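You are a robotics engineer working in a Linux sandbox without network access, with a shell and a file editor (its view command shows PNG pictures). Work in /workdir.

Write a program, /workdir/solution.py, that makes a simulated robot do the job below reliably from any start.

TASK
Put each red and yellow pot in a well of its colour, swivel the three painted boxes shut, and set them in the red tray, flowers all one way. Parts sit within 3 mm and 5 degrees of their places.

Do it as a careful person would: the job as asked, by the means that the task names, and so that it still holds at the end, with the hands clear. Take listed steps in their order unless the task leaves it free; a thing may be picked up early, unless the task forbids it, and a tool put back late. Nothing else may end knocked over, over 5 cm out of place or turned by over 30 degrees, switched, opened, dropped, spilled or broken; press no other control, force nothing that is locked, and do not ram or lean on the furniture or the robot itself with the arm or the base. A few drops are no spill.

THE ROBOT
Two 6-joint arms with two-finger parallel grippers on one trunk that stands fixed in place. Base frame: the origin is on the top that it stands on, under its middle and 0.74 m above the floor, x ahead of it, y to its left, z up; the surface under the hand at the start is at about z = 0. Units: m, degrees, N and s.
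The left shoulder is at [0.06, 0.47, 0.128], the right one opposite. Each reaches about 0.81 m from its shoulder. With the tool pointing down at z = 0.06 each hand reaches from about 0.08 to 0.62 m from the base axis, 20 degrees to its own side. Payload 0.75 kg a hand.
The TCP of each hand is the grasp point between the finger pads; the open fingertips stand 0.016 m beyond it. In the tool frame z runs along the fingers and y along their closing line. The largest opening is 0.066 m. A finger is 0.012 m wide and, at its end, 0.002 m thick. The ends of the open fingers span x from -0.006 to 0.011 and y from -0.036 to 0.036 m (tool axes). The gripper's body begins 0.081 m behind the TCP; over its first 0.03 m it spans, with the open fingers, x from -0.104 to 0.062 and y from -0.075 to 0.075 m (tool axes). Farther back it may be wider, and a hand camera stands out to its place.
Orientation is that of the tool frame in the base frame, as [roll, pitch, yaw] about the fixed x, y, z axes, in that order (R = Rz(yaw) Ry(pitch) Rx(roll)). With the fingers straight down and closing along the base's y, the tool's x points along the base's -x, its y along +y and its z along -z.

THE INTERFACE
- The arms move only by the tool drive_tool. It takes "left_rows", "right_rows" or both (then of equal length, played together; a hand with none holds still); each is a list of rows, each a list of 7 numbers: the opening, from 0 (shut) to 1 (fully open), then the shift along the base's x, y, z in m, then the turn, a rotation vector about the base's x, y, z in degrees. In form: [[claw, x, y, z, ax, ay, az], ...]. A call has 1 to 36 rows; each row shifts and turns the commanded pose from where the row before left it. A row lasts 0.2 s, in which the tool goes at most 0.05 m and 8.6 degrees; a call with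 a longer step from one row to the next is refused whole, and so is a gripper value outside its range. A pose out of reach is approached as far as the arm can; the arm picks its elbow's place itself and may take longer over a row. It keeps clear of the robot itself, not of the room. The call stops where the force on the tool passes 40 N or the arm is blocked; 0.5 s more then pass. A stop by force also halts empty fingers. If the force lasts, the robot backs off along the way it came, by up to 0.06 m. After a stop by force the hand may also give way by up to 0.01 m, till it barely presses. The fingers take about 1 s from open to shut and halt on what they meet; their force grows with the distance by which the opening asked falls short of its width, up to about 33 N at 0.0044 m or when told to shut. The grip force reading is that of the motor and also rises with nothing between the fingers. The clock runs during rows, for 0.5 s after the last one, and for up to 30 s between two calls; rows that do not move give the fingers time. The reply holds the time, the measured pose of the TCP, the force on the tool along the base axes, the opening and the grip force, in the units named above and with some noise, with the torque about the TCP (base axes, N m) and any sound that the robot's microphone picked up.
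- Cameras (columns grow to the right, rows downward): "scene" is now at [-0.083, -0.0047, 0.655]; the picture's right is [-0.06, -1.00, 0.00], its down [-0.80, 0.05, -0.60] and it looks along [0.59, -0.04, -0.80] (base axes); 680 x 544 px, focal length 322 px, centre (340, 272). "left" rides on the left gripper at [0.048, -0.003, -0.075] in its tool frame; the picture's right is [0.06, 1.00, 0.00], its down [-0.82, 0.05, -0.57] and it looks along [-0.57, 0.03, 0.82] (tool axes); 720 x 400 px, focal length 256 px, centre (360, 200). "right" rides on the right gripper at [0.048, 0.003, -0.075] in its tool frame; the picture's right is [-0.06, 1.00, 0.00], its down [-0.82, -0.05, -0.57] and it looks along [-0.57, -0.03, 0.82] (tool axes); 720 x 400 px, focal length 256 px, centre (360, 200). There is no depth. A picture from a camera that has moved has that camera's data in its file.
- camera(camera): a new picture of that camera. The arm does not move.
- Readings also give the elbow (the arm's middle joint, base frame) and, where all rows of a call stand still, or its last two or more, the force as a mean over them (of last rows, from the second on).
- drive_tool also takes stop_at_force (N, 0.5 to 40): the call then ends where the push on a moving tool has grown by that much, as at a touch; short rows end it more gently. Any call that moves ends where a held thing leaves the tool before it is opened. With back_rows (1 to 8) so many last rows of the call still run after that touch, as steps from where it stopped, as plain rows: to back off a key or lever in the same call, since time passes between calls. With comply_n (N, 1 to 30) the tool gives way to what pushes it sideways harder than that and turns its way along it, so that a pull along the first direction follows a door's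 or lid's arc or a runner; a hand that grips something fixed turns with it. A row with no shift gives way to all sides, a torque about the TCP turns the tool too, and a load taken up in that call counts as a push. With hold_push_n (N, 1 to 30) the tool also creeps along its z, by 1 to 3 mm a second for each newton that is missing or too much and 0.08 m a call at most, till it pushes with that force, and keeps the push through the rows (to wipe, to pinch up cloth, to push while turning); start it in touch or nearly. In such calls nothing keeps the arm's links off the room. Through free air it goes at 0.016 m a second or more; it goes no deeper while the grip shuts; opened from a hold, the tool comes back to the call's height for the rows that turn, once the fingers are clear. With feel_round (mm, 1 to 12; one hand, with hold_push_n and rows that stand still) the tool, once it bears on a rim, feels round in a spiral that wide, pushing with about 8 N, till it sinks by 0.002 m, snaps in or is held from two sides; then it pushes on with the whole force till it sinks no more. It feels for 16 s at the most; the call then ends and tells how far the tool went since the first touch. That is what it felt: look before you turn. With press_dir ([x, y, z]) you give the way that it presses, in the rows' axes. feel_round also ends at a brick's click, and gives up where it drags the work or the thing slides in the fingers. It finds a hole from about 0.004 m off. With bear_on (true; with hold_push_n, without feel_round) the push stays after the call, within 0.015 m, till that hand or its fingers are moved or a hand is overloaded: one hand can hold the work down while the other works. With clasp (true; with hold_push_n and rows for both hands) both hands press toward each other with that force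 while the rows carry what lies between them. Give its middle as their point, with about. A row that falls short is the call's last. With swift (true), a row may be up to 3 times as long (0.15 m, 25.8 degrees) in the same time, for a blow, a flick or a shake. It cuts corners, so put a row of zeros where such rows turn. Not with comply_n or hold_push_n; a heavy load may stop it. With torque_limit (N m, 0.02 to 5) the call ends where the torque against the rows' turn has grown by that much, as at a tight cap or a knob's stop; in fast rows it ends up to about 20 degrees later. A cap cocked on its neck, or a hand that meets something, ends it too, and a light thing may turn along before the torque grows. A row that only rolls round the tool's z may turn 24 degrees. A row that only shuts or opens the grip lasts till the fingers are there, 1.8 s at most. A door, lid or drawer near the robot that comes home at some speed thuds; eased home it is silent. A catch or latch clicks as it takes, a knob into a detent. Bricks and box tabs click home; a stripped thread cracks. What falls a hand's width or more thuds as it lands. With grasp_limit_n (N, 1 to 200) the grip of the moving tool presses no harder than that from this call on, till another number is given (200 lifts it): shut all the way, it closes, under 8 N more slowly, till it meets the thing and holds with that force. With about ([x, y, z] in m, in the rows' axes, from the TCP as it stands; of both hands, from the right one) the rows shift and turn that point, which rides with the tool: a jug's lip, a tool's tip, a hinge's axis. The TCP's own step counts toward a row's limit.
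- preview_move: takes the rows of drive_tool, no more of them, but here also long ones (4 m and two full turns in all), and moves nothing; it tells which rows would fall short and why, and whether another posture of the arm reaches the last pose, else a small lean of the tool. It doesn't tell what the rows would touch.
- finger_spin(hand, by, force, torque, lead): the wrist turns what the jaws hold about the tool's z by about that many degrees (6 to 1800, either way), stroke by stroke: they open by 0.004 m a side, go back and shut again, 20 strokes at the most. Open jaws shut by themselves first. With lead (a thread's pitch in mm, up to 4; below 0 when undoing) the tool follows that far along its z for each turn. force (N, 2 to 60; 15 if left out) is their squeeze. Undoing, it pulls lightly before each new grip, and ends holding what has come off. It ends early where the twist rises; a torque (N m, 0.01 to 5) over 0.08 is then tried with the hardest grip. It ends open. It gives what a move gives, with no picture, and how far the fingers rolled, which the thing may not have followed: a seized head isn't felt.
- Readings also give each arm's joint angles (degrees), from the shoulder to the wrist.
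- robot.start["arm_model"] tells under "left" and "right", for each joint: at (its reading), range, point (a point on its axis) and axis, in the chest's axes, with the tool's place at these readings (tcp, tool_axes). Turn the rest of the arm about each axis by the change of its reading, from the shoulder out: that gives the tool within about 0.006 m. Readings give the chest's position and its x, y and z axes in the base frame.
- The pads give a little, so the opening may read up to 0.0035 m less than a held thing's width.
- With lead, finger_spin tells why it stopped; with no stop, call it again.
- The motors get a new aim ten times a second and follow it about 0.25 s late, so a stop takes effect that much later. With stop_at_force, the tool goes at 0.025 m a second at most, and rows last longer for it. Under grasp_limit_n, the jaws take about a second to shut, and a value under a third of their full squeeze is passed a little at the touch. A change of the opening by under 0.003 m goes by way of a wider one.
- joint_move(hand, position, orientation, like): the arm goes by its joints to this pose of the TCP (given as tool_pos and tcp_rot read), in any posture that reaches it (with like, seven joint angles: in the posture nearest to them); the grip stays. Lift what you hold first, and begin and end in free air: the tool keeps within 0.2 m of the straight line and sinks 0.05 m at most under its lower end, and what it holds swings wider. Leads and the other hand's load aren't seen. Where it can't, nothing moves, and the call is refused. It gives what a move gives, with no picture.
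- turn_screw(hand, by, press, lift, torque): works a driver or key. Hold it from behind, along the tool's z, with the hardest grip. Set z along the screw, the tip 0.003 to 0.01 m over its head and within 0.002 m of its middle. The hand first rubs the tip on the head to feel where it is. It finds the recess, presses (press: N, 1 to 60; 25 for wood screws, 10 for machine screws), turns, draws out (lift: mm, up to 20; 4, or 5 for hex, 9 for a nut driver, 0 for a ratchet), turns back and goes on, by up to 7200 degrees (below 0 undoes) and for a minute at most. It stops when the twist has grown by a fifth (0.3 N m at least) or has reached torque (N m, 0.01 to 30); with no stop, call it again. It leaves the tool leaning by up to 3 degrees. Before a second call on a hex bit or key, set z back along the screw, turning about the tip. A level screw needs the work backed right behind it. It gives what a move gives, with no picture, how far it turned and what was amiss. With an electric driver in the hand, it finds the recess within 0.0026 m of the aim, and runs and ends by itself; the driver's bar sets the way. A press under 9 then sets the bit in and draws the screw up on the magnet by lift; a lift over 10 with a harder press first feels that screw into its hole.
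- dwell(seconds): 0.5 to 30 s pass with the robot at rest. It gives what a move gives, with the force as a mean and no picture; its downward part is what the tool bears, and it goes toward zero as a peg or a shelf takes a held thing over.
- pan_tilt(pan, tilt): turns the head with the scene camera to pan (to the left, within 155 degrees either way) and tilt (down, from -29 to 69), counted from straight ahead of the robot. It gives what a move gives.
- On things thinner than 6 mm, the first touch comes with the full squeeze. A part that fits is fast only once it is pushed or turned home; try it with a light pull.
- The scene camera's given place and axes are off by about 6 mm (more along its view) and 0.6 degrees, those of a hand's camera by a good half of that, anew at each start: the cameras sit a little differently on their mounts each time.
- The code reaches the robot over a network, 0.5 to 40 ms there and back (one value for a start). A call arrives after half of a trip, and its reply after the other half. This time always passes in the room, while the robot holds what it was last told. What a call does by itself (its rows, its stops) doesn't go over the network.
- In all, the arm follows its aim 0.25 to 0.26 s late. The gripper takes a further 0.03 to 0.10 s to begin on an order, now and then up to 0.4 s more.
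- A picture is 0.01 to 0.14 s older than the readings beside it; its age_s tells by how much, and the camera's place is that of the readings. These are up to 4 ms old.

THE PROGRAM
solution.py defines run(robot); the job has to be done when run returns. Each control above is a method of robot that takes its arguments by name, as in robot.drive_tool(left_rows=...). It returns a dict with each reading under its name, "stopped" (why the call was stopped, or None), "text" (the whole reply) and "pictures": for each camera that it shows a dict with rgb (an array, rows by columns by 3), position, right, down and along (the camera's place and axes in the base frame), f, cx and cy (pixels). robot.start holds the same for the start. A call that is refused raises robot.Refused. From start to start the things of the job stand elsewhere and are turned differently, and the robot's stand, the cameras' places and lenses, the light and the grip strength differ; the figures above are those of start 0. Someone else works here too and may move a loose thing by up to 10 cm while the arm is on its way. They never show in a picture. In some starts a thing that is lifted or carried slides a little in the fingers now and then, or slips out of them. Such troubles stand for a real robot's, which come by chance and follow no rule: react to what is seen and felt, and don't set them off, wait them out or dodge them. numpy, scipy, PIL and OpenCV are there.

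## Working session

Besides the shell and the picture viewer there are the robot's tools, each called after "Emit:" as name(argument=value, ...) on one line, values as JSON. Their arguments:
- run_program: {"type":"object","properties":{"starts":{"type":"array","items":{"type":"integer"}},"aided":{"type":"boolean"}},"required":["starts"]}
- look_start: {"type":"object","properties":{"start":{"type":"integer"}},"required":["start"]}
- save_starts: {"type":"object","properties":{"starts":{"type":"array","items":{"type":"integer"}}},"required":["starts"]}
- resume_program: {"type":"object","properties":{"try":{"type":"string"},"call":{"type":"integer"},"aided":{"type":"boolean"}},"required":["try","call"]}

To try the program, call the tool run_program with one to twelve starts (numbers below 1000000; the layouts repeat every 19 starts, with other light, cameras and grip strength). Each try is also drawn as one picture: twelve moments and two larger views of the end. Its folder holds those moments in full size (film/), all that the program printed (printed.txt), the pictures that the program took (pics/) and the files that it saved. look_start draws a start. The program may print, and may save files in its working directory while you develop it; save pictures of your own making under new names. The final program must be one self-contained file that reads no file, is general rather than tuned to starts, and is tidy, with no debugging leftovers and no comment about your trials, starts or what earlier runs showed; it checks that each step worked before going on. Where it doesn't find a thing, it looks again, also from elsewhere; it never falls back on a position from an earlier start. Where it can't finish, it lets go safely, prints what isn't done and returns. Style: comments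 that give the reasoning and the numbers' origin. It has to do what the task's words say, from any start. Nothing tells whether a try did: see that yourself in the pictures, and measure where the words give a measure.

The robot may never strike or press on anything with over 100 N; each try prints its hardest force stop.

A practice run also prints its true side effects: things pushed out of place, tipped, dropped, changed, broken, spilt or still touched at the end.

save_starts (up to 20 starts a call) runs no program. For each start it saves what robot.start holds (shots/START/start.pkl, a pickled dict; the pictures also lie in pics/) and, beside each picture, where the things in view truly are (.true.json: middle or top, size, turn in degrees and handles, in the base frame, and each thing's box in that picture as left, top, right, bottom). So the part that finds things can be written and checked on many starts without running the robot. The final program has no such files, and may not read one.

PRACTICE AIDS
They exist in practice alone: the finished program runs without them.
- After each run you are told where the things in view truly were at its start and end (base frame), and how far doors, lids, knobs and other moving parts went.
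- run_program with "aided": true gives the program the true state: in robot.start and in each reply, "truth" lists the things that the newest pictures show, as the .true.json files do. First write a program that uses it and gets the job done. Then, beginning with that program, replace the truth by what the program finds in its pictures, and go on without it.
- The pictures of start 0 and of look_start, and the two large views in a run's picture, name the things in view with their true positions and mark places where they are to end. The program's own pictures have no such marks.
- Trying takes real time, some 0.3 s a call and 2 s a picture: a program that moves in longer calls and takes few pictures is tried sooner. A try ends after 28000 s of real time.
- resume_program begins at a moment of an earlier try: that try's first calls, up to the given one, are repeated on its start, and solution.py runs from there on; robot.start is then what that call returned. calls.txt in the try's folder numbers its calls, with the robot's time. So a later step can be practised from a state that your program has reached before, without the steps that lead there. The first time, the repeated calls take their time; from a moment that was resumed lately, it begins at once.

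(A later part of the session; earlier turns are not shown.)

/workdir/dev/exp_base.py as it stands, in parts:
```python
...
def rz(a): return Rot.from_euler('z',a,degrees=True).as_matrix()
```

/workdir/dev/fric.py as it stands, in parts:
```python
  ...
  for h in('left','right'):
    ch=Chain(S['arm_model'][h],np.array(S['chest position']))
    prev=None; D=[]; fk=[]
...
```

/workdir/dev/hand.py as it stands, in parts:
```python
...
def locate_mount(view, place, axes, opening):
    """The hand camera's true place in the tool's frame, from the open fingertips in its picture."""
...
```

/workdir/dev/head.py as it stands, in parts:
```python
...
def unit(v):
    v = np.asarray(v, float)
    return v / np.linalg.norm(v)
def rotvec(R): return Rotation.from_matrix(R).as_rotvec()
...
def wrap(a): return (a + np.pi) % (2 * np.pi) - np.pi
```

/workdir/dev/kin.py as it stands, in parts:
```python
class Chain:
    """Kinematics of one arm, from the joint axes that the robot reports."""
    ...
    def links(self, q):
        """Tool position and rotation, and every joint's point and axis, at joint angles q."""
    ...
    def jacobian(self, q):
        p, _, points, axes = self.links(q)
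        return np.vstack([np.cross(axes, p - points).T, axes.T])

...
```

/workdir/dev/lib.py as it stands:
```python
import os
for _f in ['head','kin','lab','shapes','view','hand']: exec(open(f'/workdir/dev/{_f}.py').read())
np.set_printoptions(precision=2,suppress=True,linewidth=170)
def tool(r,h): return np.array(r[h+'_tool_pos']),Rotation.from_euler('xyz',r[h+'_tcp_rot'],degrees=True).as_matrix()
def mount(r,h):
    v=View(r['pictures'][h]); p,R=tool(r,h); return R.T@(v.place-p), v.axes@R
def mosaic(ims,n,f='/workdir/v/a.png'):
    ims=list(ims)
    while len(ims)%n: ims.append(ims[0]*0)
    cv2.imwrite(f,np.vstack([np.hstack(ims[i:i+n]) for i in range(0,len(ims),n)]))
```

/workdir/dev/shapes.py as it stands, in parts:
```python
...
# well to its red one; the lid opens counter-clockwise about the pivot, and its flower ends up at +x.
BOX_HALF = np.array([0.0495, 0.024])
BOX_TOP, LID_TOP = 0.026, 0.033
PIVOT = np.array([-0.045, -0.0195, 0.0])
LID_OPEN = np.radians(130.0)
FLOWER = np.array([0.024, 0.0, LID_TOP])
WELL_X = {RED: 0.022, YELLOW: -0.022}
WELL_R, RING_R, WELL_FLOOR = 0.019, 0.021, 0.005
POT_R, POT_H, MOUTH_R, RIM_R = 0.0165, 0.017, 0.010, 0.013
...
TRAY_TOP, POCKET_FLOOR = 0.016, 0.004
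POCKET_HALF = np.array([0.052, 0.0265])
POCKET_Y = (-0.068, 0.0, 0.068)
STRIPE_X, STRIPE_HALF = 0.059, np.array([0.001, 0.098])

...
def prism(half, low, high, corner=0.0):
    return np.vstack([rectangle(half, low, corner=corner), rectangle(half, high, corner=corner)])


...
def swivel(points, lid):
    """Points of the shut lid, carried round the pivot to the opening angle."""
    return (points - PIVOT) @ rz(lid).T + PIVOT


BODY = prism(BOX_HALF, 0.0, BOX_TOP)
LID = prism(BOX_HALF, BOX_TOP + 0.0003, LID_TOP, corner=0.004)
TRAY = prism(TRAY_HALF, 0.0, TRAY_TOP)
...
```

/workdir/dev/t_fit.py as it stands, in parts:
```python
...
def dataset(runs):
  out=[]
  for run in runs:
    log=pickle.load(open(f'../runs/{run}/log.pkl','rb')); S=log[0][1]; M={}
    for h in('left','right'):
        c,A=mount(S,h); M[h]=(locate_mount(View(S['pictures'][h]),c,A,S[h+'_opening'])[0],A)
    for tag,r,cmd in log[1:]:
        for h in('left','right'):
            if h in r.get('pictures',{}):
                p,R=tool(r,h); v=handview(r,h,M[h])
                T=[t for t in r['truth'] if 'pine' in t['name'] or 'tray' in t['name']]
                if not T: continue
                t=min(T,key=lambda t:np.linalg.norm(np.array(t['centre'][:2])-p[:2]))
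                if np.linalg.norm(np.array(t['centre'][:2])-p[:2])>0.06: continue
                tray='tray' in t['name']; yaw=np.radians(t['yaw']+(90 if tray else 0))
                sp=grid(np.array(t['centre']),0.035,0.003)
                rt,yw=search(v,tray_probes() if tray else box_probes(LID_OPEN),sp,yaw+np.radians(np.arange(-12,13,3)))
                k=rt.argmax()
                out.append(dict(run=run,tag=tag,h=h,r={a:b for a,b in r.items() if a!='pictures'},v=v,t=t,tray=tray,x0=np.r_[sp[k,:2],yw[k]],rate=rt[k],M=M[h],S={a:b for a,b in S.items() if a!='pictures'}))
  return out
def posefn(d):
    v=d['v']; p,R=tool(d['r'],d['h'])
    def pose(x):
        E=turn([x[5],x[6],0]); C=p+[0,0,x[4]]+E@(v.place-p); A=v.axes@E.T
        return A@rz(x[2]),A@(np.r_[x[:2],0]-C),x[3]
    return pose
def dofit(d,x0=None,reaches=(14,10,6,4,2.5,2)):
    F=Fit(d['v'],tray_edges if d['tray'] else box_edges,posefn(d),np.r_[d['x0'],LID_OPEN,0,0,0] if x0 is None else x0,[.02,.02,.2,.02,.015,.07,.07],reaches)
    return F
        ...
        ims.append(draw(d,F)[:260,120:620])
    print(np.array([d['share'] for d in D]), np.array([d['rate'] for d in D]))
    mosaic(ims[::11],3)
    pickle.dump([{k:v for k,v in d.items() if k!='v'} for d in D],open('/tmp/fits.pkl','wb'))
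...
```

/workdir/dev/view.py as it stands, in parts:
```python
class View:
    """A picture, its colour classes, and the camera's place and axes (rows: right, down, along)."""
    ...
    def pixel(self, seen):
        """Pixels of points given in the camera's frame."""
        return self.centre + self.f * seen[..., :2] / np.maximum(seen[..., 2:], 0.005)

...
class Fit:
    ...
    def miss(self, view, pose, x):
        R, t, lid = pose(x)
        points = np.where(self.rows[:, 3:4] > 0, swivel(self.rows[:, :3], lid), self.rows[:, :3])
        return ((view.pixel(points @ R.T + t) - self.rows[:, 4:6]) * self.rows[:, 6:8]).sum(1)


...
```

View /workdir/v/a.png

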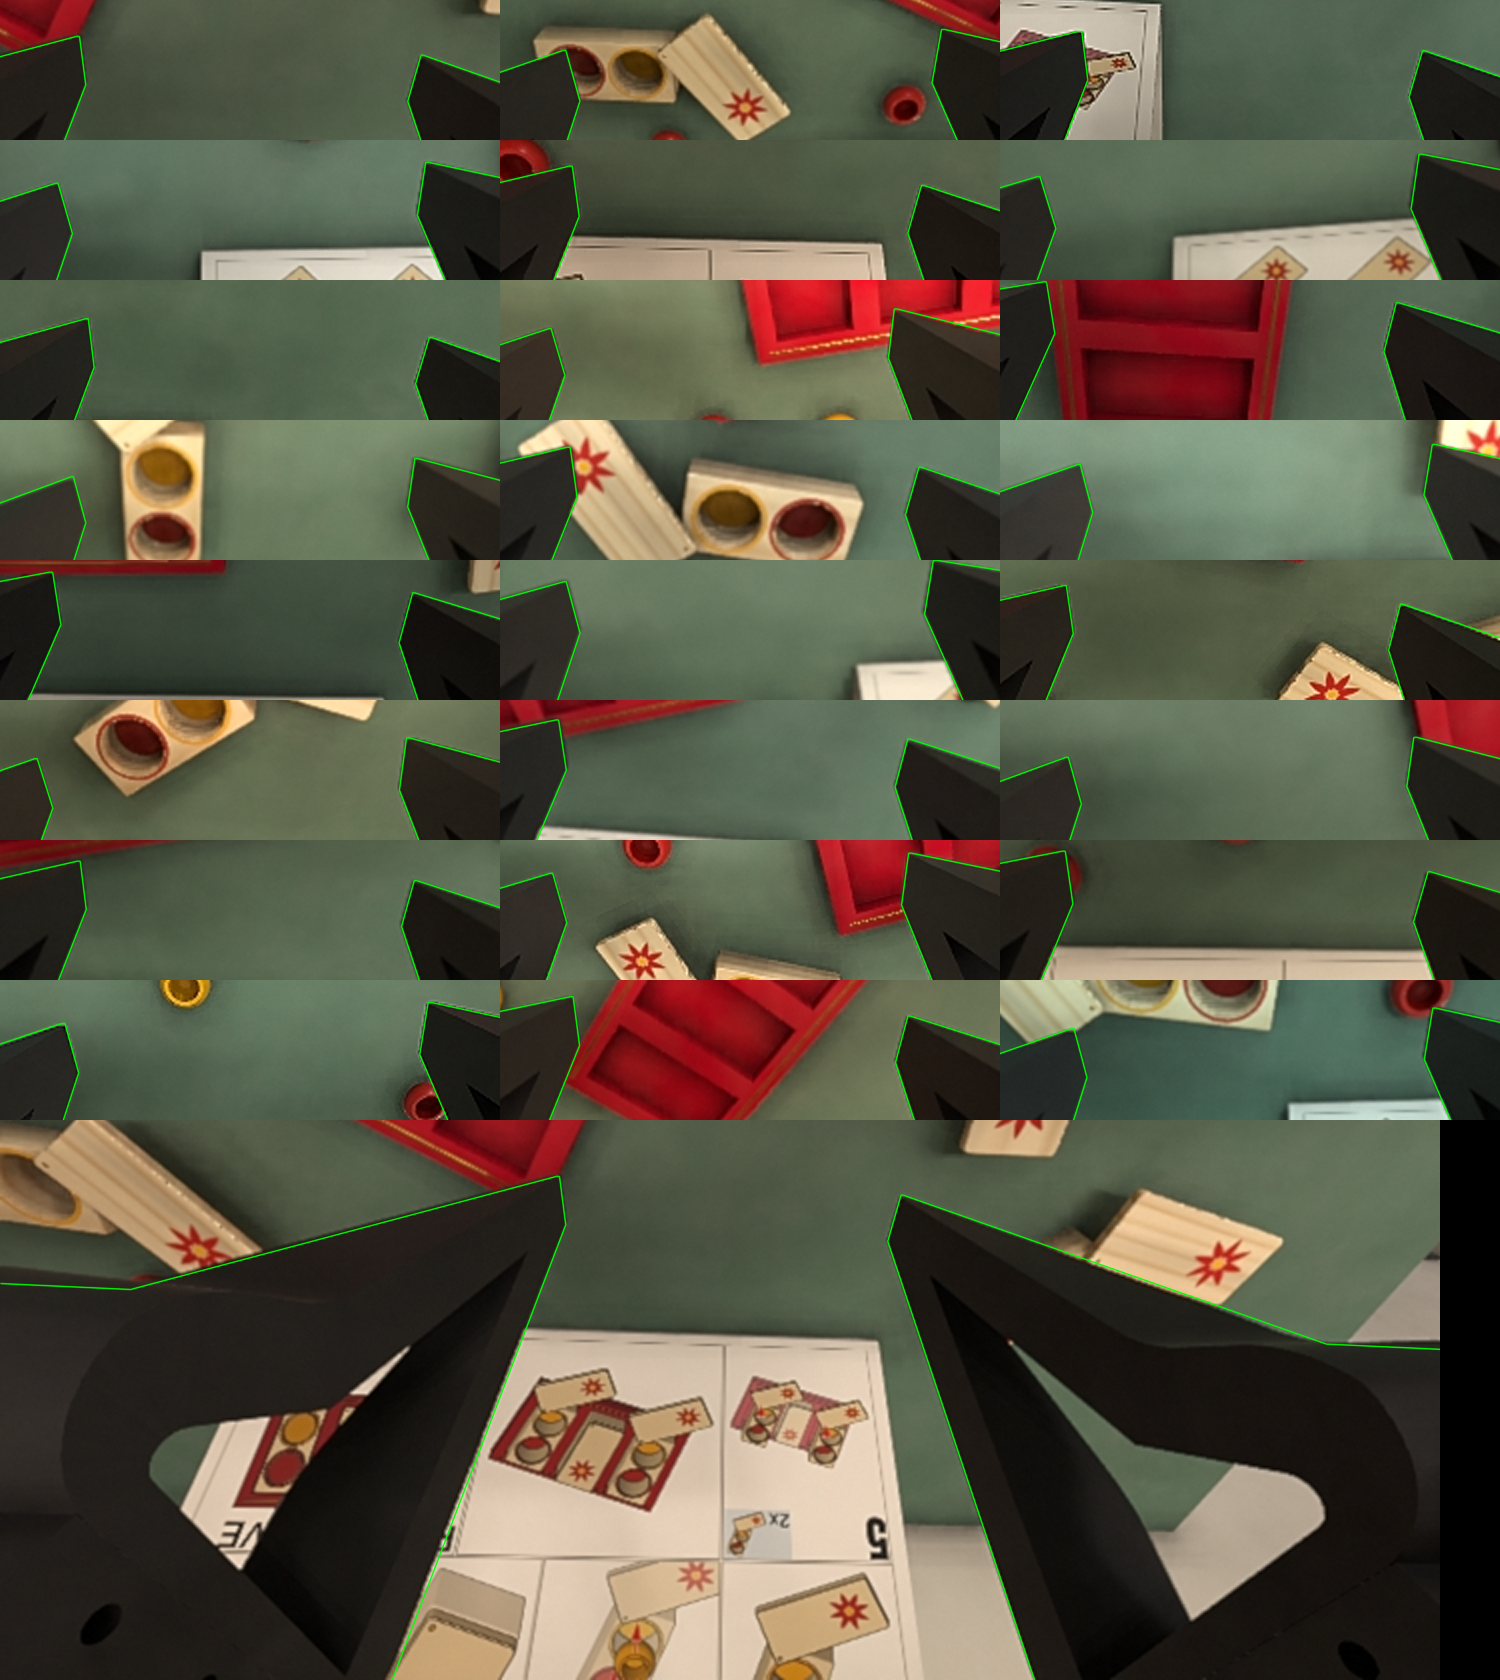

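View /workdir/v/b.png

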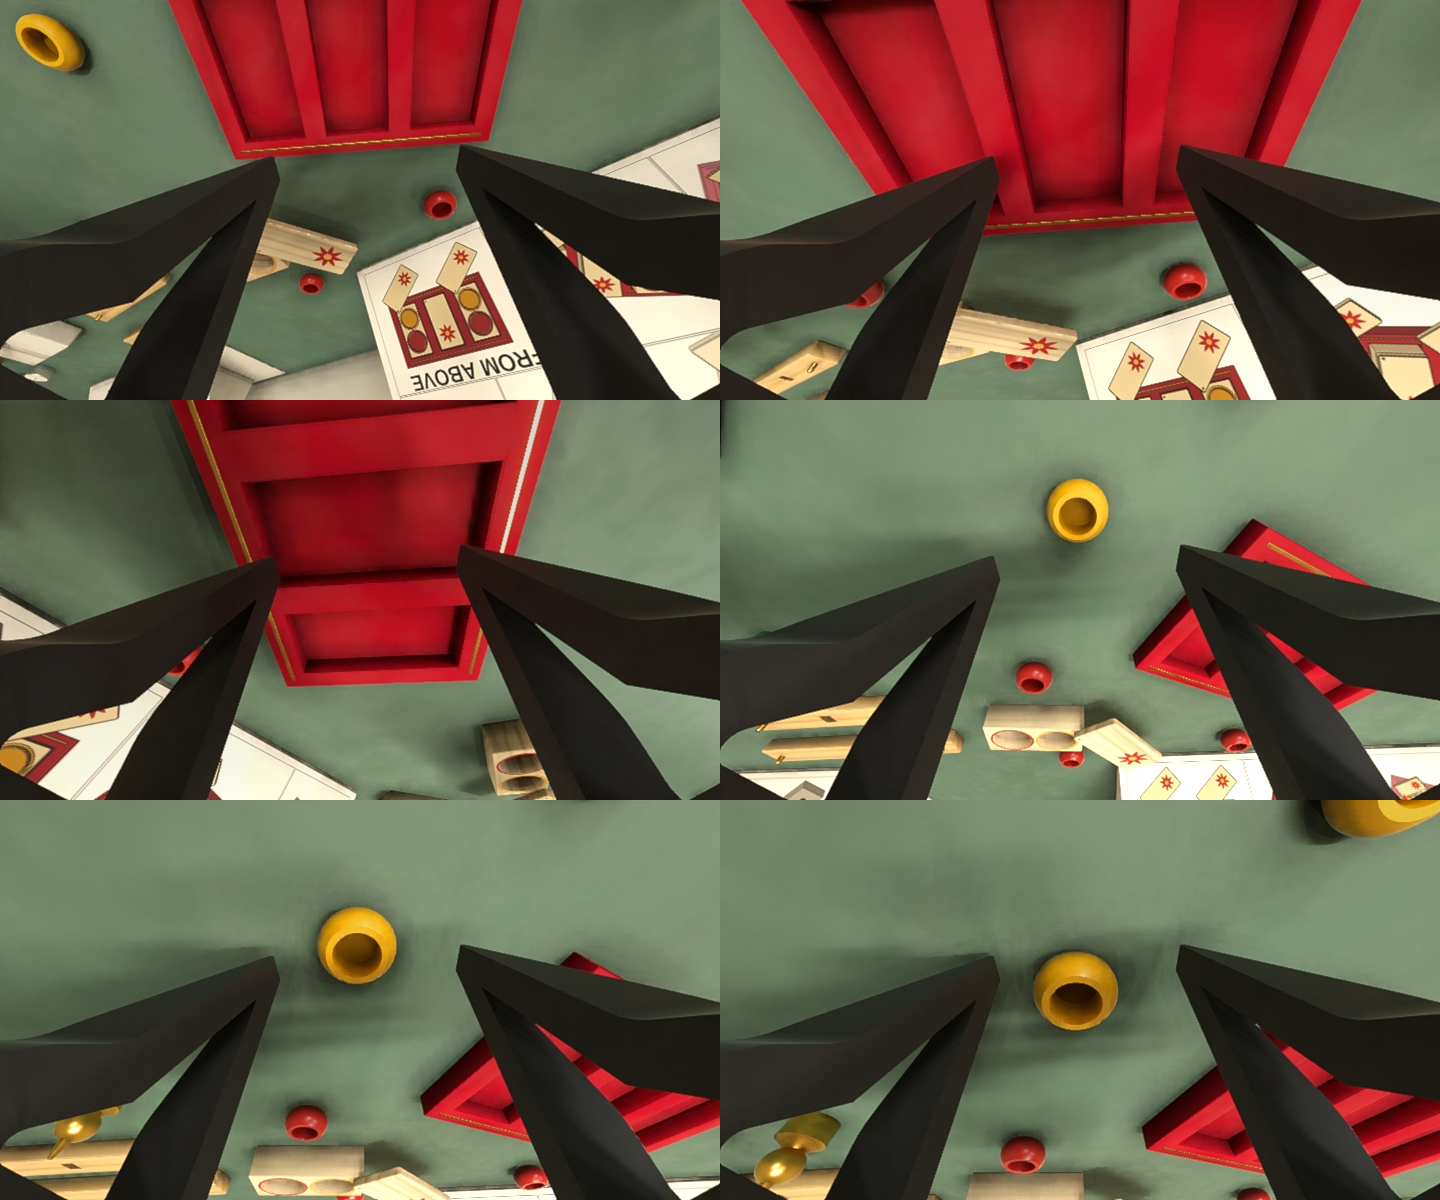

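```bash
cd /workdir/dev; python3 - <<'E'
s=open('t_fit.py').read()
s=s.replace("""        c,A=mount(S,h); M[h]=(locate_mount(View(S['pictures'][h]),c,A,S[h+'_opening'])[0],A)
    for tag,r,cmd in log[1:]:
""","""        c,A=mount(S,h); M[h]=(locate_mount(View(S['pictures'][h]),c,A,S[h+'_opening'])[0],A,c)
    last=dict(S)
    for tag,r,cmd in log[1:]:
        last={**last,**r}; r=dict(last)
        for h in('left','right'):
            if h in r.get('pictures',{}):
                v=View(r['pictures'][h]); R=v.axes.T@M[h][1]; p=v.place-R@M[h][2]; p0,R0=tool(r,h)
                r['dd']=np.r_[(p-p0)*1000,np.degrees(rotvec(R@R0.T))]
                r[h+'_tool_pos']=p; r[h+'_tcp_rot']=Rotation.from_matrix(R).as_euler('xyz',degrees=True)
""")
s=s.replace("    mosaic(ims[::11],3)","    mosaic(ims[::16],3); dd=np.array([d['r']['dd'] for d in D]); print(dd.mean(0),dd.std(0),np.abs(dd).max(0))")
s=s.replace("print(np.array([d['share'] for d in D]), np.array([d['rate'] for d in D]))","print(np.percentile([d['share'] for d in D],[0,5,25,50,90]), np.percentile([d['rate'] for d in D],[0,5,25,50,90]))")
open('t_fit.py','w').write(s)
E
rm ../v/a.png ../v/b.png; time python3 t_fit.py 2>&1 | tail -5
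```

```text
[0.43 0.51 0.6  0.63 0.7 ] [0.38 0.42 0.51 0.62 0.81]
[-0.49  0.32  0.13  0.02  0.05 -0.01] [0.87 1.   0.26 0.09 0.08 0.06] [2.81 3.25 0.76 0.2  0.26 0.17]
real	0m29.639s
user	0m27.938s
sys	0m2.198s
```

View /workdir/v/a.png

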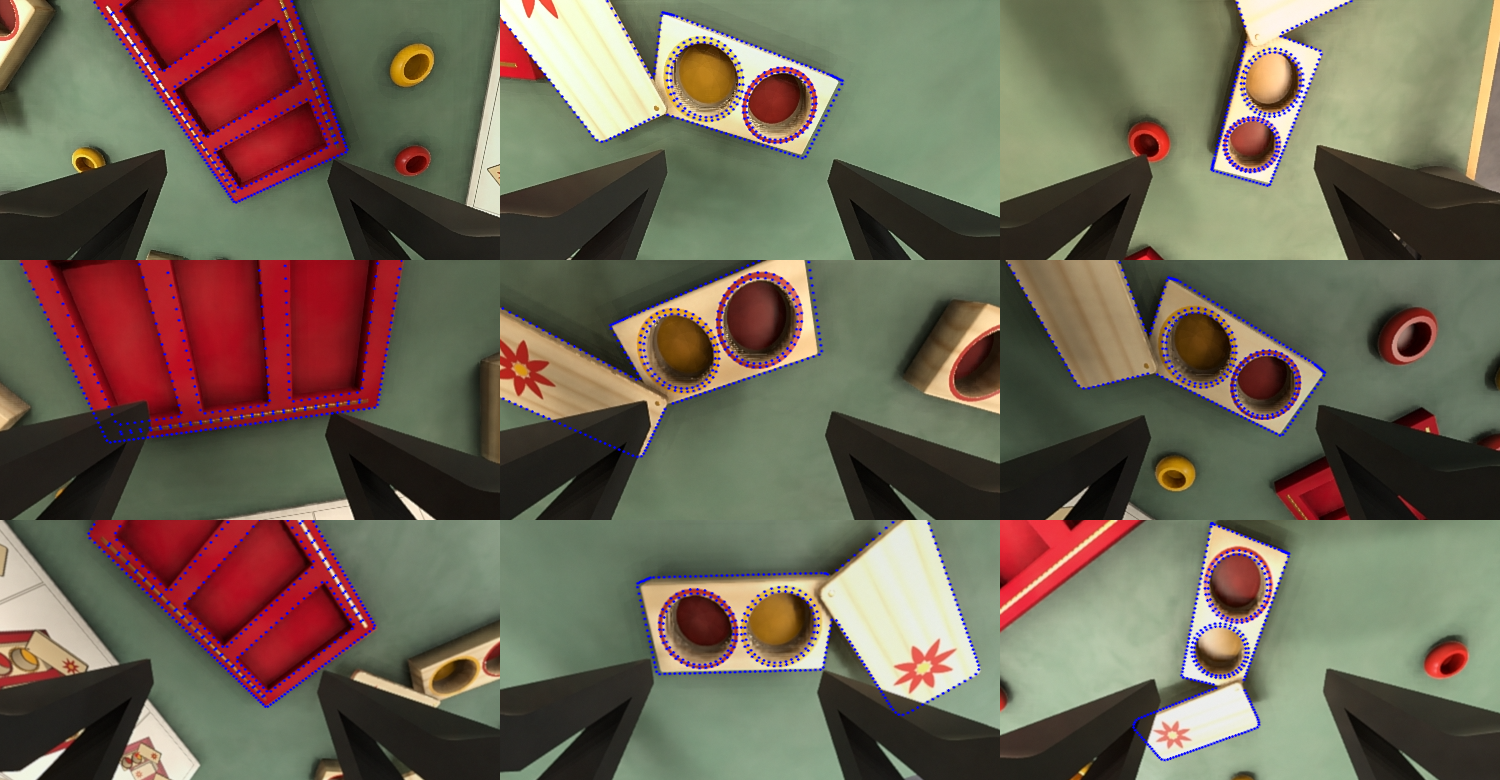

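View /workdir/v/b.png

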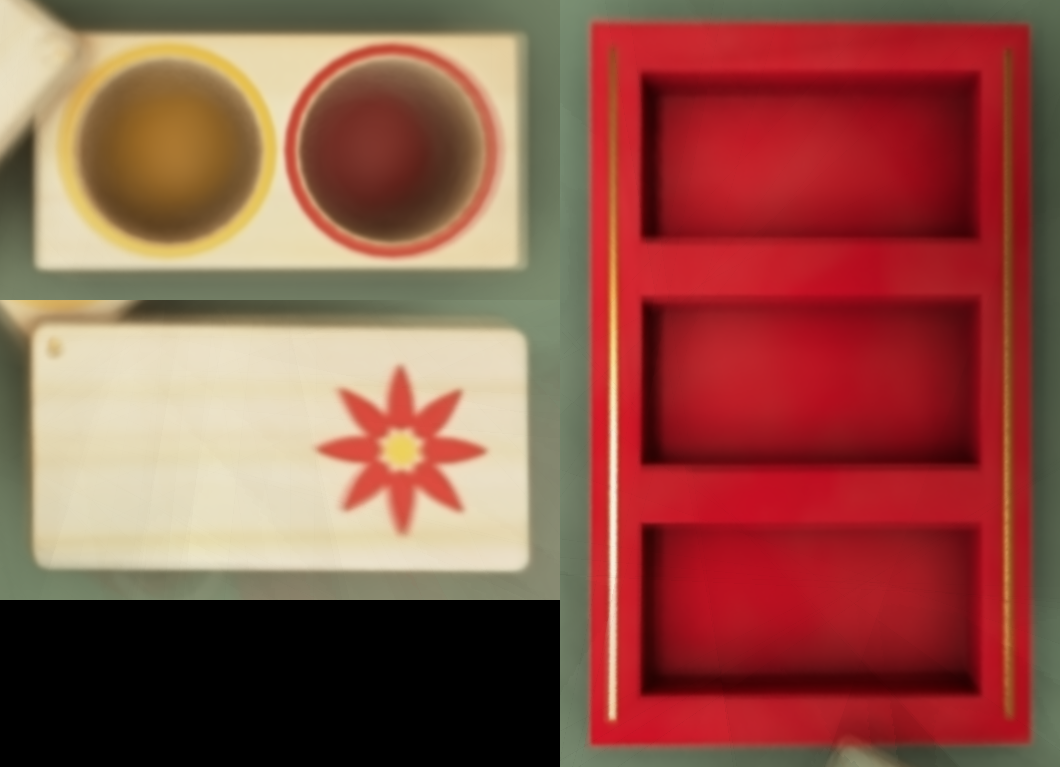

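```bash
cd /workdir/dev; cat > t_dims.py <<'E'
exec(open('t_fit.py').read().split("if __name__")[0])
for run in ['005_start3','005_start16']:
  log=pickle.load(open(f'../runs/{run}/log.pkl','rb')); last={}
  for h in('left','right'):
    ms=[]
    for tag,r,cmd in log:
        last={**last,**r}
        if h in r.get('pictures',{}): c,A=mount(last,h); ms.append(np.r_[c*1000,np.degrees(rotvec(A))])
    print(h,ms[0],np.median(ms[1:],0),np.std(ms[1:],0))
D=dataset(['005_start3','005_start16','005_start8'])
for d in D: d['x']=dofit(d).x
for it in range(5):
  for tray in (False,True):
    names=['hx','hy','top','px','py','pitch','sx','sw'] if tray else ['hx','hy','top','lx','ly','ltop','pvx','pvy','xr','xy','ring','well']
    H=np.zeros((len(names),)*2); g=np.zeros(len(names)); sh=[]
    for d in D:
        if d['tray']!=tray: continue
        F=dofit(d,d['x']*[1,1,1,0,1,1,1]+[0,0,0,LID_OPEN,0,0,0],(5,3,2,2)); d['x']=F.x; sh.append(F.share); pose=posefn(d); v=d['v']
        P=F.rows[:,:3]; ol=F.rows[:,3]>0; B=np.zeros((len(names),len(P),3)); R,t,lid=pose(F.x)
        for i,(k,p) in enumerate(zip(F.kinds,P)):
            if k=='tray': B[0,i,0]=p[0]/TRAY_HALF[0];B[1,i,1]=p[1]/TRAY_HALF[1];B[2,i,2]=p[2]/TRAY_TOP
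            elif k=='pocket':
                j=np.rint(p[1]/POCKET_Y[2]); B[2,i,2]=1;B[3,i,0]=p[0]/POCKET_HALF[0];B[4,i,1]=(p[1]-j*POCKET_Y[2])/POCKET_HALF[1];B[5,i,1]=j
            elif k=='stripe': B[2,i,2]=1;B[6,i,0]=np.sign(p[0]);B[7,i,0]=(p[0]-np.sign(p[0])*STRIPE_X)/STRIPE_HALF[0]
            elif k=='wood' and not ol[i]: B[0,i,0]=p[0]/BOX_HALF[0];B[1,i,1]=p[1]/BOX_HALF[1];B[2,i,2]=p[2]/BOX_TOP
            elif k=='wood':
                f=(p[2]-BOX_TOP)/(LID_TOP-BOX_TOP)
                B[3,i]=rz(lid)[:,0]*p[0]/BOX_HALF[0];B[4,i]=rz(lid)[:,1]*p[1]/BOX_HALF[1];B[5,i,2]=f;B[2,i,2]=1-f;B[6,i]=(np.eye(3)-rz(lid))[:,0];B[7,i]=(np.eye(3)-rz(lid))[:,1]
            else:
                B[2,i,2]=1;B[8 if k[1]==RED else 9,i,0]=1;B[10 if k[0]=='ring' else 11,i,:2]=unit(p[:2]-[WELL_X[k[1]],0])
        Pw=np.where(ol[:,None],swivel(P,lid),P); m=F.miss(v,pose,F.x)
        Jd=np.array([((v.pixel((Pw+1e-5*b)@R.T+t)-F.rows[:,4:6])*F.rows[:,6:8]).sum(1)-m for b in B]).T/1e-5
        Jx=np.array([F.miss(v,pose,F.x+1e-5*e)-m for e in np.eye(7)]).T/1e-5
        w=np.sqrt(1/(1+(m/0.8)**2)); Jd*=w[:,None];Jx*=w[:,None];m=m*w
        Jx=np.delete(Jx,3,1); Q=np.linalg.qr(Jx)[0]; Jd-=Q@(Q.T@Jd); m-=Q@(Q.T@m); H+=Jd.T@Jd; g+=Jd.T@m
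    pr=np.zeros(len(names)); 
    if tray: pr[1]=1e14
    else:
        pr[0]=1e14
    s=-np.linalg.solve(H+np.diag(pr)+1e5*np.eye(len(names)),g)
    if tray:
        TRAY_HALF+=s[:2];TRAY_TOP+=s[2];POCKET_HALF+=s[3:5];POCKET_Y=(-POCKET_Y[2]-s[5],0,POCKET_Y[2]+s[5]);STRIPE_X+=s[6];STRIPE_HALF[0]+=s[7];TRAY=prism(TRAY_HALF,0,TRAY_TOP)
        print('tray',np.median(sh).round(2),np.r_[TRAY_HALF,TRAY_TOP,POCKET_HALF,POCKET_Y[2],STRIPE_X,STRIPE_HALF[0]]*1000)
    else:
        if it==0: LH=BOX_HALF.copy()
        BOX_HALF+=s[:2];BOX_TOP+=s[2];LH+=s[3:5];LID_TOP+=s[5];PIVOT[:2]+=s[6:8];WELL_X[RED]+=s[8];WELL_X[YELLOW]+=s[9];RING_R+=s[10];WELL_R+=s[11]
        BODY=prism(BOX_HALF,0,BOX_TOP);LID=prism(LH,BOX_TOP+.0003,LID_TOP,corner=.004)
        print('box',np.median(sh).round(2),np.r_[BOX_HALF,BOX_TOP,LH,LID_TOP,PIVOT[:2],WELL_X[RED],WELL_X[YELLOW],RING_R,WELL_R]*1000)
for run in ['005_start3','005_start16','005_start8']:
    print(run,[ (d['t']['centre'][0],round(float(np.degrees(d['x'][3])),1)) for d in D if d['run']==run and not d['tray']][::4])
E
time python3 t_dims.py 2>&1 | tail -22
```

```text
left [ 49.14  -3.1  -73.86  27.97  26.37 -83.7 ] [ 48.75  -3.62 -74.22  28.    26.4  -83.66] [0.89 0.79 0.2  0.08 0.09 0.05]
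right [ 48.45   2.49 -74.56  26.84  28.41 -90.27] [ 48.21   3.16 -74.78  26.91  28.47 -90.23] [0.42 0.3  0.14 0.07 0.07 0.05]
left [ 49.23  -2.4  -74.37  28.14  26.35 -83.59] [ 48.02  -3.67 -74.19  28.08  26.42 -83.53] [0.6  0.92 0.18 0.08 0.05 0.04]
right [ 48.53   2.93 -74.74  26.92  28.39 -90.13] [ 47.92   3.12 -74.77  26.92  28.51 -90.16] [0.4  0.26 0.28 0.06 0.06 0.06]
box 0.64 [ 49.5   23.93  26.65  49.56  24.08  33.13 -45.07 -19.45  22.14 -22.39  21.46  19.26]
tray 0.63 [ 65.97 108.    16.    50.85  25.52  67.94  59.04   1.16]
box 0.72 [ 49.5   23.8   27.26  49.68  24.13  33.06 -45.13 -19.43  22.4  -22.82  21.84  19.55]
tray 0.9 [ 65.99 108.    16.    50.68  25.31  67.98  59.09   1.19]
box 0.88 [ 49.5   23.87  27.1   49.93  24.23  32.87 -45.23 -19.46  22.87 -22.89  22.11  19.77]
tray 0.9 [ 66.   108.    16.    50.66  25.27  67.98  59.11   1.2 ]
box 0.92 [ 49.5   23.88  26.82  49.93  24.21  32.71 -45.22 -19.45  22.94 -22.92  22.16  19.82]
tray 0.9 [ 66.01 108.    16.    50.66  25.27  67.98  59.11   1.2 ]
box 0.92 [ 49.5   23.88  26.75  49.93  24.2   32.69 -45.21 -19.43  22.95 -22.93  22.17  19.83]
tray 0.91 [ 66.   108.    16.    50.66  25.27  67.98  59.11   1.2 ]
005_start3 [(0.142, 130.1), (0.142, 130.0), (0.338, 129.9), (0.338, 130.1), (0.124, 131.0), (0.124, 130.2), (0.124, 129.5), (0.124, 129.7), (0.124, 131.4), (0.124, 130.0)]
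005_start16 [(0.258, 130.0), (0.258, 130.0), (0.434, 130.3), (0.434, 130.0), (0.374, 130.3), (0.374, 129.9), (0.374, 129.9), (0.374, 129.4), (0.374, 129.9), (0.374, 130.0)]
005_start8 [(0.207, 130.0), (0.207, 130.2), (0.344, 129.9), (0.344, 130.1), (0.288, 130.0), (0.288, 129.7), (0.288, 129.7), (0.288, 130.2), (0.288, 130.0), (0.288, 129.5)]
real	0m52.969s
user	0m51.735s
sys	0m1.262s
```

```bash
cd /workdir/dev; python3 - <<'E'
s=open('shapes.py').read()
s=s.replace("BOX_HALF = np.array([0.0495, 0.024])","BOX_HALF = np.array([0.0494, 0.0239])").replace("0.026, 0.033","0.0263, 0.0327").replace("[-0.045, -0.0195, 0.0]","[-0.0451, -0.0194, 0.0]")
s=s.replace("{RED: 0.022, YELLOW: -0.022}","{RED: 0.0229, YELLOW: -0.0229}").replace("0.019, 0.021, 0.005","0.0198, 0.0221, 0.005").replace("[0.052, 0.0265]","[0.0507, 0.0253]").replace("0.059, np.array([0.001, 0.098])","0.0591, np.array([0.0012, 0.100])")
s=s.replace("LID = prism(BOX_HALF, BOX","LID = prism(BOX_HALF + 0.0003, BOX")
open('shapes.py','w').write(s)
E
cat > t_cal0.py <<'E'
exec(open('t_fit.py').read().split("if __name__")[0])
D=dataset(['005_start3','005_start16','005_start8'])
for d in D:
    F=dofit(d); d['x']=F.x; d['share']=F.share; d['info']=F.information; d['sigma']=F.sigma; d.pop('v')
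pickle.dump(D,open('/tmp/fits.pkl','wb'))
E
python3 t_cal0.py; cat > t_cal.py <<'E'
exec(open('lib.py').read())
real=[0,1,3,4,5,6]
D=pickle.load(open('/tmp/fits.pkl','rb'))
for run,h in [('005_start3','left'),('005_start16','right')]:
    print(run,h); prev=None
    for d in D:
        if d['run']!=run or d['h']!=h: continue
        p,R=tool(d['r'],h); x=d['x']; t=d['t']; yaw=np.radians(t['yaw']+(90 if d['tray'] else 0))
        dy=wrap(yaw-x[2]); q=np.array(d['r'][h+'_joint angles'])[real]
        ptrue=np.r_[t['centre'][:2],0]+rz(dy)@(p+[0,0,x[4]]-np.r_[x[:2],0])
        phi=np.arctan2(p[1]-(.47 if h=='left' else -.47),p[0]-.06)
        print(q.round(0),'T' if d['tray'] else 'B','%.2f'%d['share'],(rz(-phi)@(ptrue-p)*1000).round(1),np.degrees(rz(-phi)@[x[5],x[6],dy]).round(1),(d['sigma'][4:]*[1000,57,57]).round(1))
E
python3 t_cal.py
```

```text
005_start3 left
[ 56.  29.  57.   1.  96. -56.] T 0.96 [-1.3  5.8  0.3] [1.1 0.8 0.2] [0.3 0.2 0.4]
[ 57.  28.  60.   1.  94. -53.] T 0.97 [ 0.8  6.5 -0.1] [ 0.8  0.9 -0.1] [0.3 0.2 0.5]
[55. 24. 74. -1. 82. 78.] T 0.95 [1.6 1.8 0.7] [ 1.4  0.7 -0.3] [0.1 0.1 0.2]
[ 57.  24.  72.   1.  85. -60.] T 0.96 [-0.   6.2  0.4] [ 0.7  0.8 -0.1] [0.2 0.1 0.4]
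[ 58.  24.  72.   1.  85. -57.] T 0.94 [-0.4  6.   0.4] [ 1.   0.8 -0.4] [0.2 0.2 0.4]
[ 58.  25.  74.  -1.  81. 108.] T 0.96 [1.5 1.6 0.8] [ 1.6  0.7 -0.7] [0.2 0.1 0.2]
[56. 25. 70. -1. 87. 99.] T 0.93 [ 1.3  2.  -0.5] [1.4 0.8 0. ] [0.2 0.1 0.3]
[ 56.  23.  72.  -1.  86. 101.] T 0.92 [2.1 1.9 0.9] [ 1.4  0.8 -0.2] [0.2 0.2 0.3]
[ 73.  -2. 116.   1.  67. -41.] B 0.95 [-1.8  6.5  1. ] [ 1.1 -0.1 -0.2] [0.3 0.2 0.2]
[ 74.  -2. 117.   1.  66. -37.] B 0.97 [-2.2  6.   0.9] [ 1.1  0.1 -0.7] [0.2 0.2 0.2]
[ 75.  -6. 118.   0.  69.  21.] B 0.91 [-0.8  4.5  1.5] [ 1.2  0.7 -0.8] [0.2 0.3 0.3]
[ 72.  -0. 120.   0.  60.  15.] B 0.92 [-1.4  3.8  1.8] [ 1.1  0.5 -0.7] [0.2 0.2 0.2]
[ 72.   0. 121.   1.  60.  16.] B 0.94 [-1.1  3.8  0.8] [ 1.1  0.4 -0.8] [0.2 0.2 0.2]
[ 76.  -2. 121.   1.  61. -23.] B 0.97 [-1.5  5.   0.8] [ 1.3  0.5 -0.6] [0.1 0.2 0.1]
[ 73.  -7. 121.  -1.  68. 109.] B 0.94 [1.2 2.8 0.5] [ 1.8  0.6 -0.7] [0.3 0.9 0.5]
[ 71.  -7. 120.  -1.  69. 107.] B 0.94 [1.4 2.7 0.8] [ 1.8  0.8 -0.4] [0.3 1.  0.5]
[ 29.   0. 114.  -0.  66.  43.] B 0.93 [-2.3  0.5  1.1] [ 1.5  0.2 -0.3] [0.2 0.2 0.2]
[ 29.   0. 114.   0.  64.  41.] B 0.91 [-0.7  1.7  1.3] [ 1.4  0.2 -0.4] [0.2 0.2 0.2]
[ 31.   2. 116.   0.  62.  25.] B 0.92 [-0.7  2.3  1.5] [ 1.5  0.1 -0.3] [0.1 0.1 0.2]
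[ 32.  -1. 116.  -0.  66.  75.] B 0.92 [0.4 0.8 1.4] [ 1.5  0.1 -0.7] [0.2 0.2 0.3]
[ 32.  -2. 115.  -0.  68.  75.] B 0.92 [0.3 1.1 0.9] [ 1.5  0.1 -0.5] [0.2 0.2 0.3]
[ 32.   0. 120.   1.  59.  17.] B 0.96 [-0.6  1.9  0.9] [ 1.3  0.8 -0.3] [0.1 0.1 0.2]
[ 32.  -2. 112.   1.  71. -12.] B 0.96 [-1.1  3.   0.6] [ 1.5  0.4 -0. ] [0.2 0.3 0.3]
[ 32.  -3. 112.   1.  72. -14.] B 0.95 [-0.7  2.8  0.8] [ 1.3  0.5 -0.1] [0.2 0.3 0.3]
005_start16 right
[ 46.  21.  85.   1.  76. -37.] B 0.92 [-0.2  1.7  0.7] [-0.2 -0.5 -2.3] [0.2 0.3 0.3]
[ 46.  22.  84.   1.  75. -36.] B 0.99 [0.5 1.7 0.8] [-0.2 -0.1 -2.3] [0.2 0.2 0.2]
[ 44.  20.  89.  -1.  72. 104.] B 0.98 [1.1 2.2 0.3] [-0.5 -0.7 -2. ] [0.2 0.2 0.3]
[42. 20. 79.  1. 82. 31.] B 0.98 [1.2 2.2 0.7] [-0.2 -0.4 -2.3] [0.2 0.2 0.2]
[43. 20. 79.  1. 82. 29.] B 0.96 [1.5 2.2 0.8] [-0.1 -0.3 -2.2] [0.3 0.2 0.3]
[45. 20. 83.  1. 77. 31.] B 0.94 [0.9 1.9 1.1] [-0.1 -0.5 -2.2] [0.2 0.2 0.2]
[ 45.  26.  84.   1.  72. -43.] B 1.00 [-0.9  1.   0.5] [ 0.2 -1.3 -2.2] [0.1 0.4 0.5]
[ 45.  26.  84.   1.  72. -46.] B 0.99 [-0.4  0.9  0.5] [ 0.2 -1.2 -2.2] [0.1 0.4 0.5]
[  47.   21.   84.   -0.   79. -126.] B 0.95 [0.8 0.7 0.1] [-0.1 -0.5 -2.2] [0.2 0.2 0.3]
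[ 44.  21.  84.   1.  76. -16.] B 0.94 [-0.   2.2  0.9] [-0.3 -0.5 -2.2] [0.2 0.3 0.2]
[ 45.  21.  84.   1.  77. -17.] B 0.96 [0.3 2.  0.5] [-0.3 -0.4 -2.4] [0.2 0.2 0.2]
[ 45.  18.  88.  -1.  74. 106.] B 0.95 [1.1 2.2 0.4] [-0.5 -0.7 -2.1] [0.2 0.2 0.3]
[ 44.  20.  85.   1.  77. -84.] B 0.95 [-0.4  0.3  0.1] [ 0.5 -1.  -2.2] [0.2 0.4 0.7]
[ 44.  22.  80.   1.  80. -84.] B 0.95 [-0.2  0.3  0.2] [ 0.4 -0.8 -2.2] [0.3 0.4 0.8]
[ 44.  22.  80.   1.  81. -39.] B 0.99 [-0.8  1.6  0.7] [-0.3 -1.1 -2.2] [0.2 0.5 0.6]
[43. 20. 81.  0. 79. 44.] B 0.97 [1.  2.5 1.1] [-0.3 -0.5 -2.1] [0.2 0.2 0.2]
[42. 18. 84.  0. 78. 47.] B 0.89 [0.8 2.6 0.8] [-0.4 -0.7 -2.2] [0.2 0.2 0.3]
[ 45.  21.  77.   1.  85. -87.] B 0.99 [-0.   0.7  0.4] [ 0.2 -0.8 -2.2] [0.4 0.7 1.1]
[ 47.  21.  88.   1.  73. -86.] B 1.00 [-0.1  0.3  0.8] [ 0.4 -0.6 -2.1] [0.2 0.5 0.7]
[ 47.  20.  90.   1.  73. -87.] B 1.00 [-0.1  0.6  0.1] [ 0.3 -0.8 -2.1] [0.4 0.5 0.7]
[ 47.  21.  77.   1.  85. -64.] B 0.99 [-0.3  1.4  0.1] [ 0.  -0.8 -2.1] [0.5 0.9 1.2]
[ 46.  20.  84.   1.  79. -33.] B 0.94 [0.2 2.2 1.1] [-0.3 -0.6 -2.2] [0.2 0.3 0.3]
[ 46.  20.  82.   1.  79. -32.] B 0.93 [1.7 2.  1. ] [-0.2  0.3 -2.4] [0.2 0.4 0.3]
```

```bash
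cd /workdir/dev; cat > t_cal.py <<'E'
exec(open('lib.py').read())
real=[0,1,3,4,5,6]
D=pickle.load(open('/tmp/fits.pkl','rb'))
for run in ['005_start3','005_start16','005_start8']:
  for h in('left','right'):
    E=[d for d in D if d['run']==run and d['h']==h and d['share']>0.8]
    S=E[0]['S']; ch=Chain(S['arm_model'][h],np.array(S['chest position']))
    keys=sorted({tuple(d['t']['centre']) for d in E})
    rows=[];raw=[]
    for d in E:
        p,R=tool(d['r'],h); x=d['x']; t=d['t']; yaw=np.radians(t['yaw']+(90 if d['tray'] else 0))
        dy=wrap(yaw-x[2]); q=np.radians(np.array(d['r'][h+'_joint angles'])[real])
        ptrue=np.r_[t['centre'][:2],0]+rz(dy)@(p+[0,0,x[4]]-np.r_[x[:2],0])
        e=np.r_[ptrue-p,rz(dy)[:2,:2]@x[5:7],dy]; J=ch.jacobian(q); raw.append(e)
        T=np.zeros((6,6));T[:3,:3]=R;T[3:,3:]=R
        O=np.zeros((6,3*len(keys)));k=keys.index(tuple(t['centre']));O[0,3*k]=O[1,3*k+1]=O[5,3*k+2]=1
        _,_,pts,ax=ch.links(q); com=p-R[:,2]*0.1+R[:,0]*-0.02
        tau=np.array([np.cross(com-pts[j],[0,0,-1])@ax[j] for j in range(6)])
        sg=np.r_[.0004,.0004,.0004,np.hypot(d['sigma'][5:7],.002),.003]
        rows.append((np.c_[J,T,O,J*tau]/sg[:,None],e/sg,sg))
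    raw=np.array(raw); U=np.array([1e3]*3+[57.3]*3)
    print(run,h,len(E),'raw mean',raw.mean(0)*U,'sd',raw.std(0)*U)
    for name,pr in (('joints',np.r_[[.05]*6,[1e-6]*6,[.0003,.0003,.005]*len(keys),[1e-6]*6]),('+tool',np.r_[[.05]*6,[.003]*3,[.01]*3,[.0003,.0003,.005]*len(keys),[1e-6]*6]),('+sag',np.r_[[.05]*6,[.003]*3,[.01]*3,[.0003,.0003,.005]*len(keys),[.2]*6])):
        A=np.vstack([r[0] for r in rows]);b=np.concatenate([r[1] for r in rows]);sg=np.array([r[2] for r in rows])
        s=np.linalg.solve(A.T@A+np.diag(pr**-2.),A.T@b); res=(b-A@s).reshape(-1,6)*sg
        print('   ',name,'res',np.sqrt((res**2).mean(0))*U,'dq',np.degrees(s[:6]),'tool',s[6:12]*U, s[-6:] if name=='+sag' else '')
E
python3 t_cal.py
```

```text
005_start3 left 24 raw mean [ 2.7   1.79  0.81  1.15 -0.72 -0.38] sd [2.01 1.48 0.5  0.33 0.38 0.28]
    joints res [1.13 1.48 0.45 0.22 0.35 0.19] dq [ 0.18  0.21 -0.43 -1.43  0.69  0.22] tool [ 0. -0. -0. -0. -0.  0.] 
    +tool res [0.55 0.46 0.45 0.19 0.31 0.19] dq [ 0.11  0.44 -0.53 -1.42  0.58  0.14] tool [ 2.16 -0.08 -1.05 -0.01 -0.15 -0.02] 
    +sag res [0.57 0.42 0.42 0.19 0.32 0.18] dq [ 0.1   0.88 -0.18 -1.45  0.32  0.15] tool [ 2.5  -0.32 -3.12  0.04 -0.08 -0.02] [ 0.   -0.01 -0.01 -0.05 -0.18  0.03]
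005_start3 right 7 raw mean [ 4.12 -6.36 -1.36 -2.28 -0.01  2.11] sd [1.31 0.87 0.16 0.4  0.56 0.23]
    joints res [1.22 0.83 0.19 0.41 0.56 0.25] dq [-0.64  0.64 -0.47 -0.53  2.24 -2.57] tool [ 0. -0. -0. -0. -0. -0.] 
    +tool res [0.68 0.39 0.2  0.29 0.37 0.25] dq [-0.58  0.97 -0.25 -0.61  1.73 -2.35] tool [ 1.31 -0.03 -3.01 -0.14 -0.39 -0.09] 
    +sag res [0.68 0.38 0.21 0.29 0.36 0.25] dq [-0.58  0.85  0.18 -0.62  1.8  -2.34] tool [ 1.69 -0.1  -2.54 -0.12 -0.3  -0.09] [ 0.    0.01 -0.03 -0.1  -0.04 -0.  ]
005_start16 left 24 raw mean [ 2.42  1.72  0.27  1.13  0.69 -1.56] sd [1.42 1.02 0.96 0.3  0.1  0.37]
    joints res [1.19 0.76 0.79 0.33 0.34 0.08] dq [-0.17  0.65 -0.92 -0.54  1.33 -1.51] tool [ 0.  0. -0. -0.  0.  0.] 
    +tool res [0.39 0.52 0.77 0.21 0.28 0.08] dq [-0.14  0.63 -1.03 -0.47  1.44 -1.5 ] tool [1.02 1.   0.72 0.02 0.3  0.06] 
    +sag res [0.35 0.49 0.77 0.22 0.28 0.07] dq [-0.14  1.26 -2.   -0.48  0.96 -1.5 ] tool [ 1.01  0.93 -1.98  0.01  0.32  0.06] [ 0.   -0.02  0.08 -0.02 -0.04 -0.  ]
005_start16 right 23 raw mean [-0.85  1.32  0.61  0.38 -0.51 -2.2 ] sd [0.45 0.94 0.33 0.38 0.25 0.08]
    joints res [0.46 0.94 0.32 0.43 0.24 0.08] dq [ 0.27 -0.35  0.41 -0.14 -0.61  2.43] tool [ 0.  0. -0.  0. -0.  0.] 
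    +tool res [0.39 0.47 0.32 0.36 0.24 0.08] dq [ 0.2  -0.05  0.51 -0.07 -0.92  2.3 ] tool [ 0.62  0.78 -2.78  0.08 -0.15  0.09] 
    +sag res [0.36 0.45 0.23 0.37 0.25 0.08] dq [ 0.2  -0.65  1.85 -0.07 -0.71  2.3 ] tool [ 1.04  0.71 -1.42  0.09 -0.05  0.09] [ 0.    0.02 -0.09 -0.07 -0.02  0.  ]
005_start8 left 24 raw mean [ 1.87 -2.11  0.53  1.01 -1.81  2.15] sd [1.69 2.2  0.54 0.68 0.45 0.36]
    joints res [1.17 1.26 0.47 0.46 0.35 0.08] dq [ 0.98 -0.14  0.05 -1.87 -0.93  3.75] tool [-0.  0. -0.  0. -0. -0.] 
    +tool res [0.7  0.73 0.46 0.45 0.33 0.07] dq [ 1.15 -0.1   0.53 -1.95 -1.47  3.76] tool [-0.53  1.56 -2.68  0.09 -0.08 -0.18] 
    +sag res [0.71 0.72 0.44 0.46 0.33 0.08] dq [ 1.16 -0.18  0.93 -1.95 -1.39  3.77] tool [-0.62  1.54 -2.26  0.1  -0.12 -0.18] [ 0.    0.   -0.03  0.03  0.06  0.01]
005_start8 right 18 raw mean [-1.28  1.11  1.67 -0.   -0.    0.35] sd [0.54 1.2  0.48 0.34 0.34 0.09]
    joints res [0.55 1.21 0.48 0.35 0.35 0.1 ] dq [ 0.2  -0.05 -0.25  0.07  0.3  -0.18] tool [ 0.  0. -0. -0. -0.  0.] 
    +tool res [0.38 0.63 0.48 0.37 0.26 0.09] dq [ 0.16  0.32  0.53 -0.02 -0.79 -0.19] tool [ 0.38  1.22 -6.83 -0.19 -0.09 -0.  ] 
    +sag res [0.34 0.61 0.25 0.4  0.28 0.09] dq [ 0.16 -0.66  2.44 -0.02 -0.41 -0.18] tool [ 0.54  1.11 -4.42 -0.19 -0.07 -0.  ] [ 0.    0.03 -0.13  0.    0.08 -0.01]
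```

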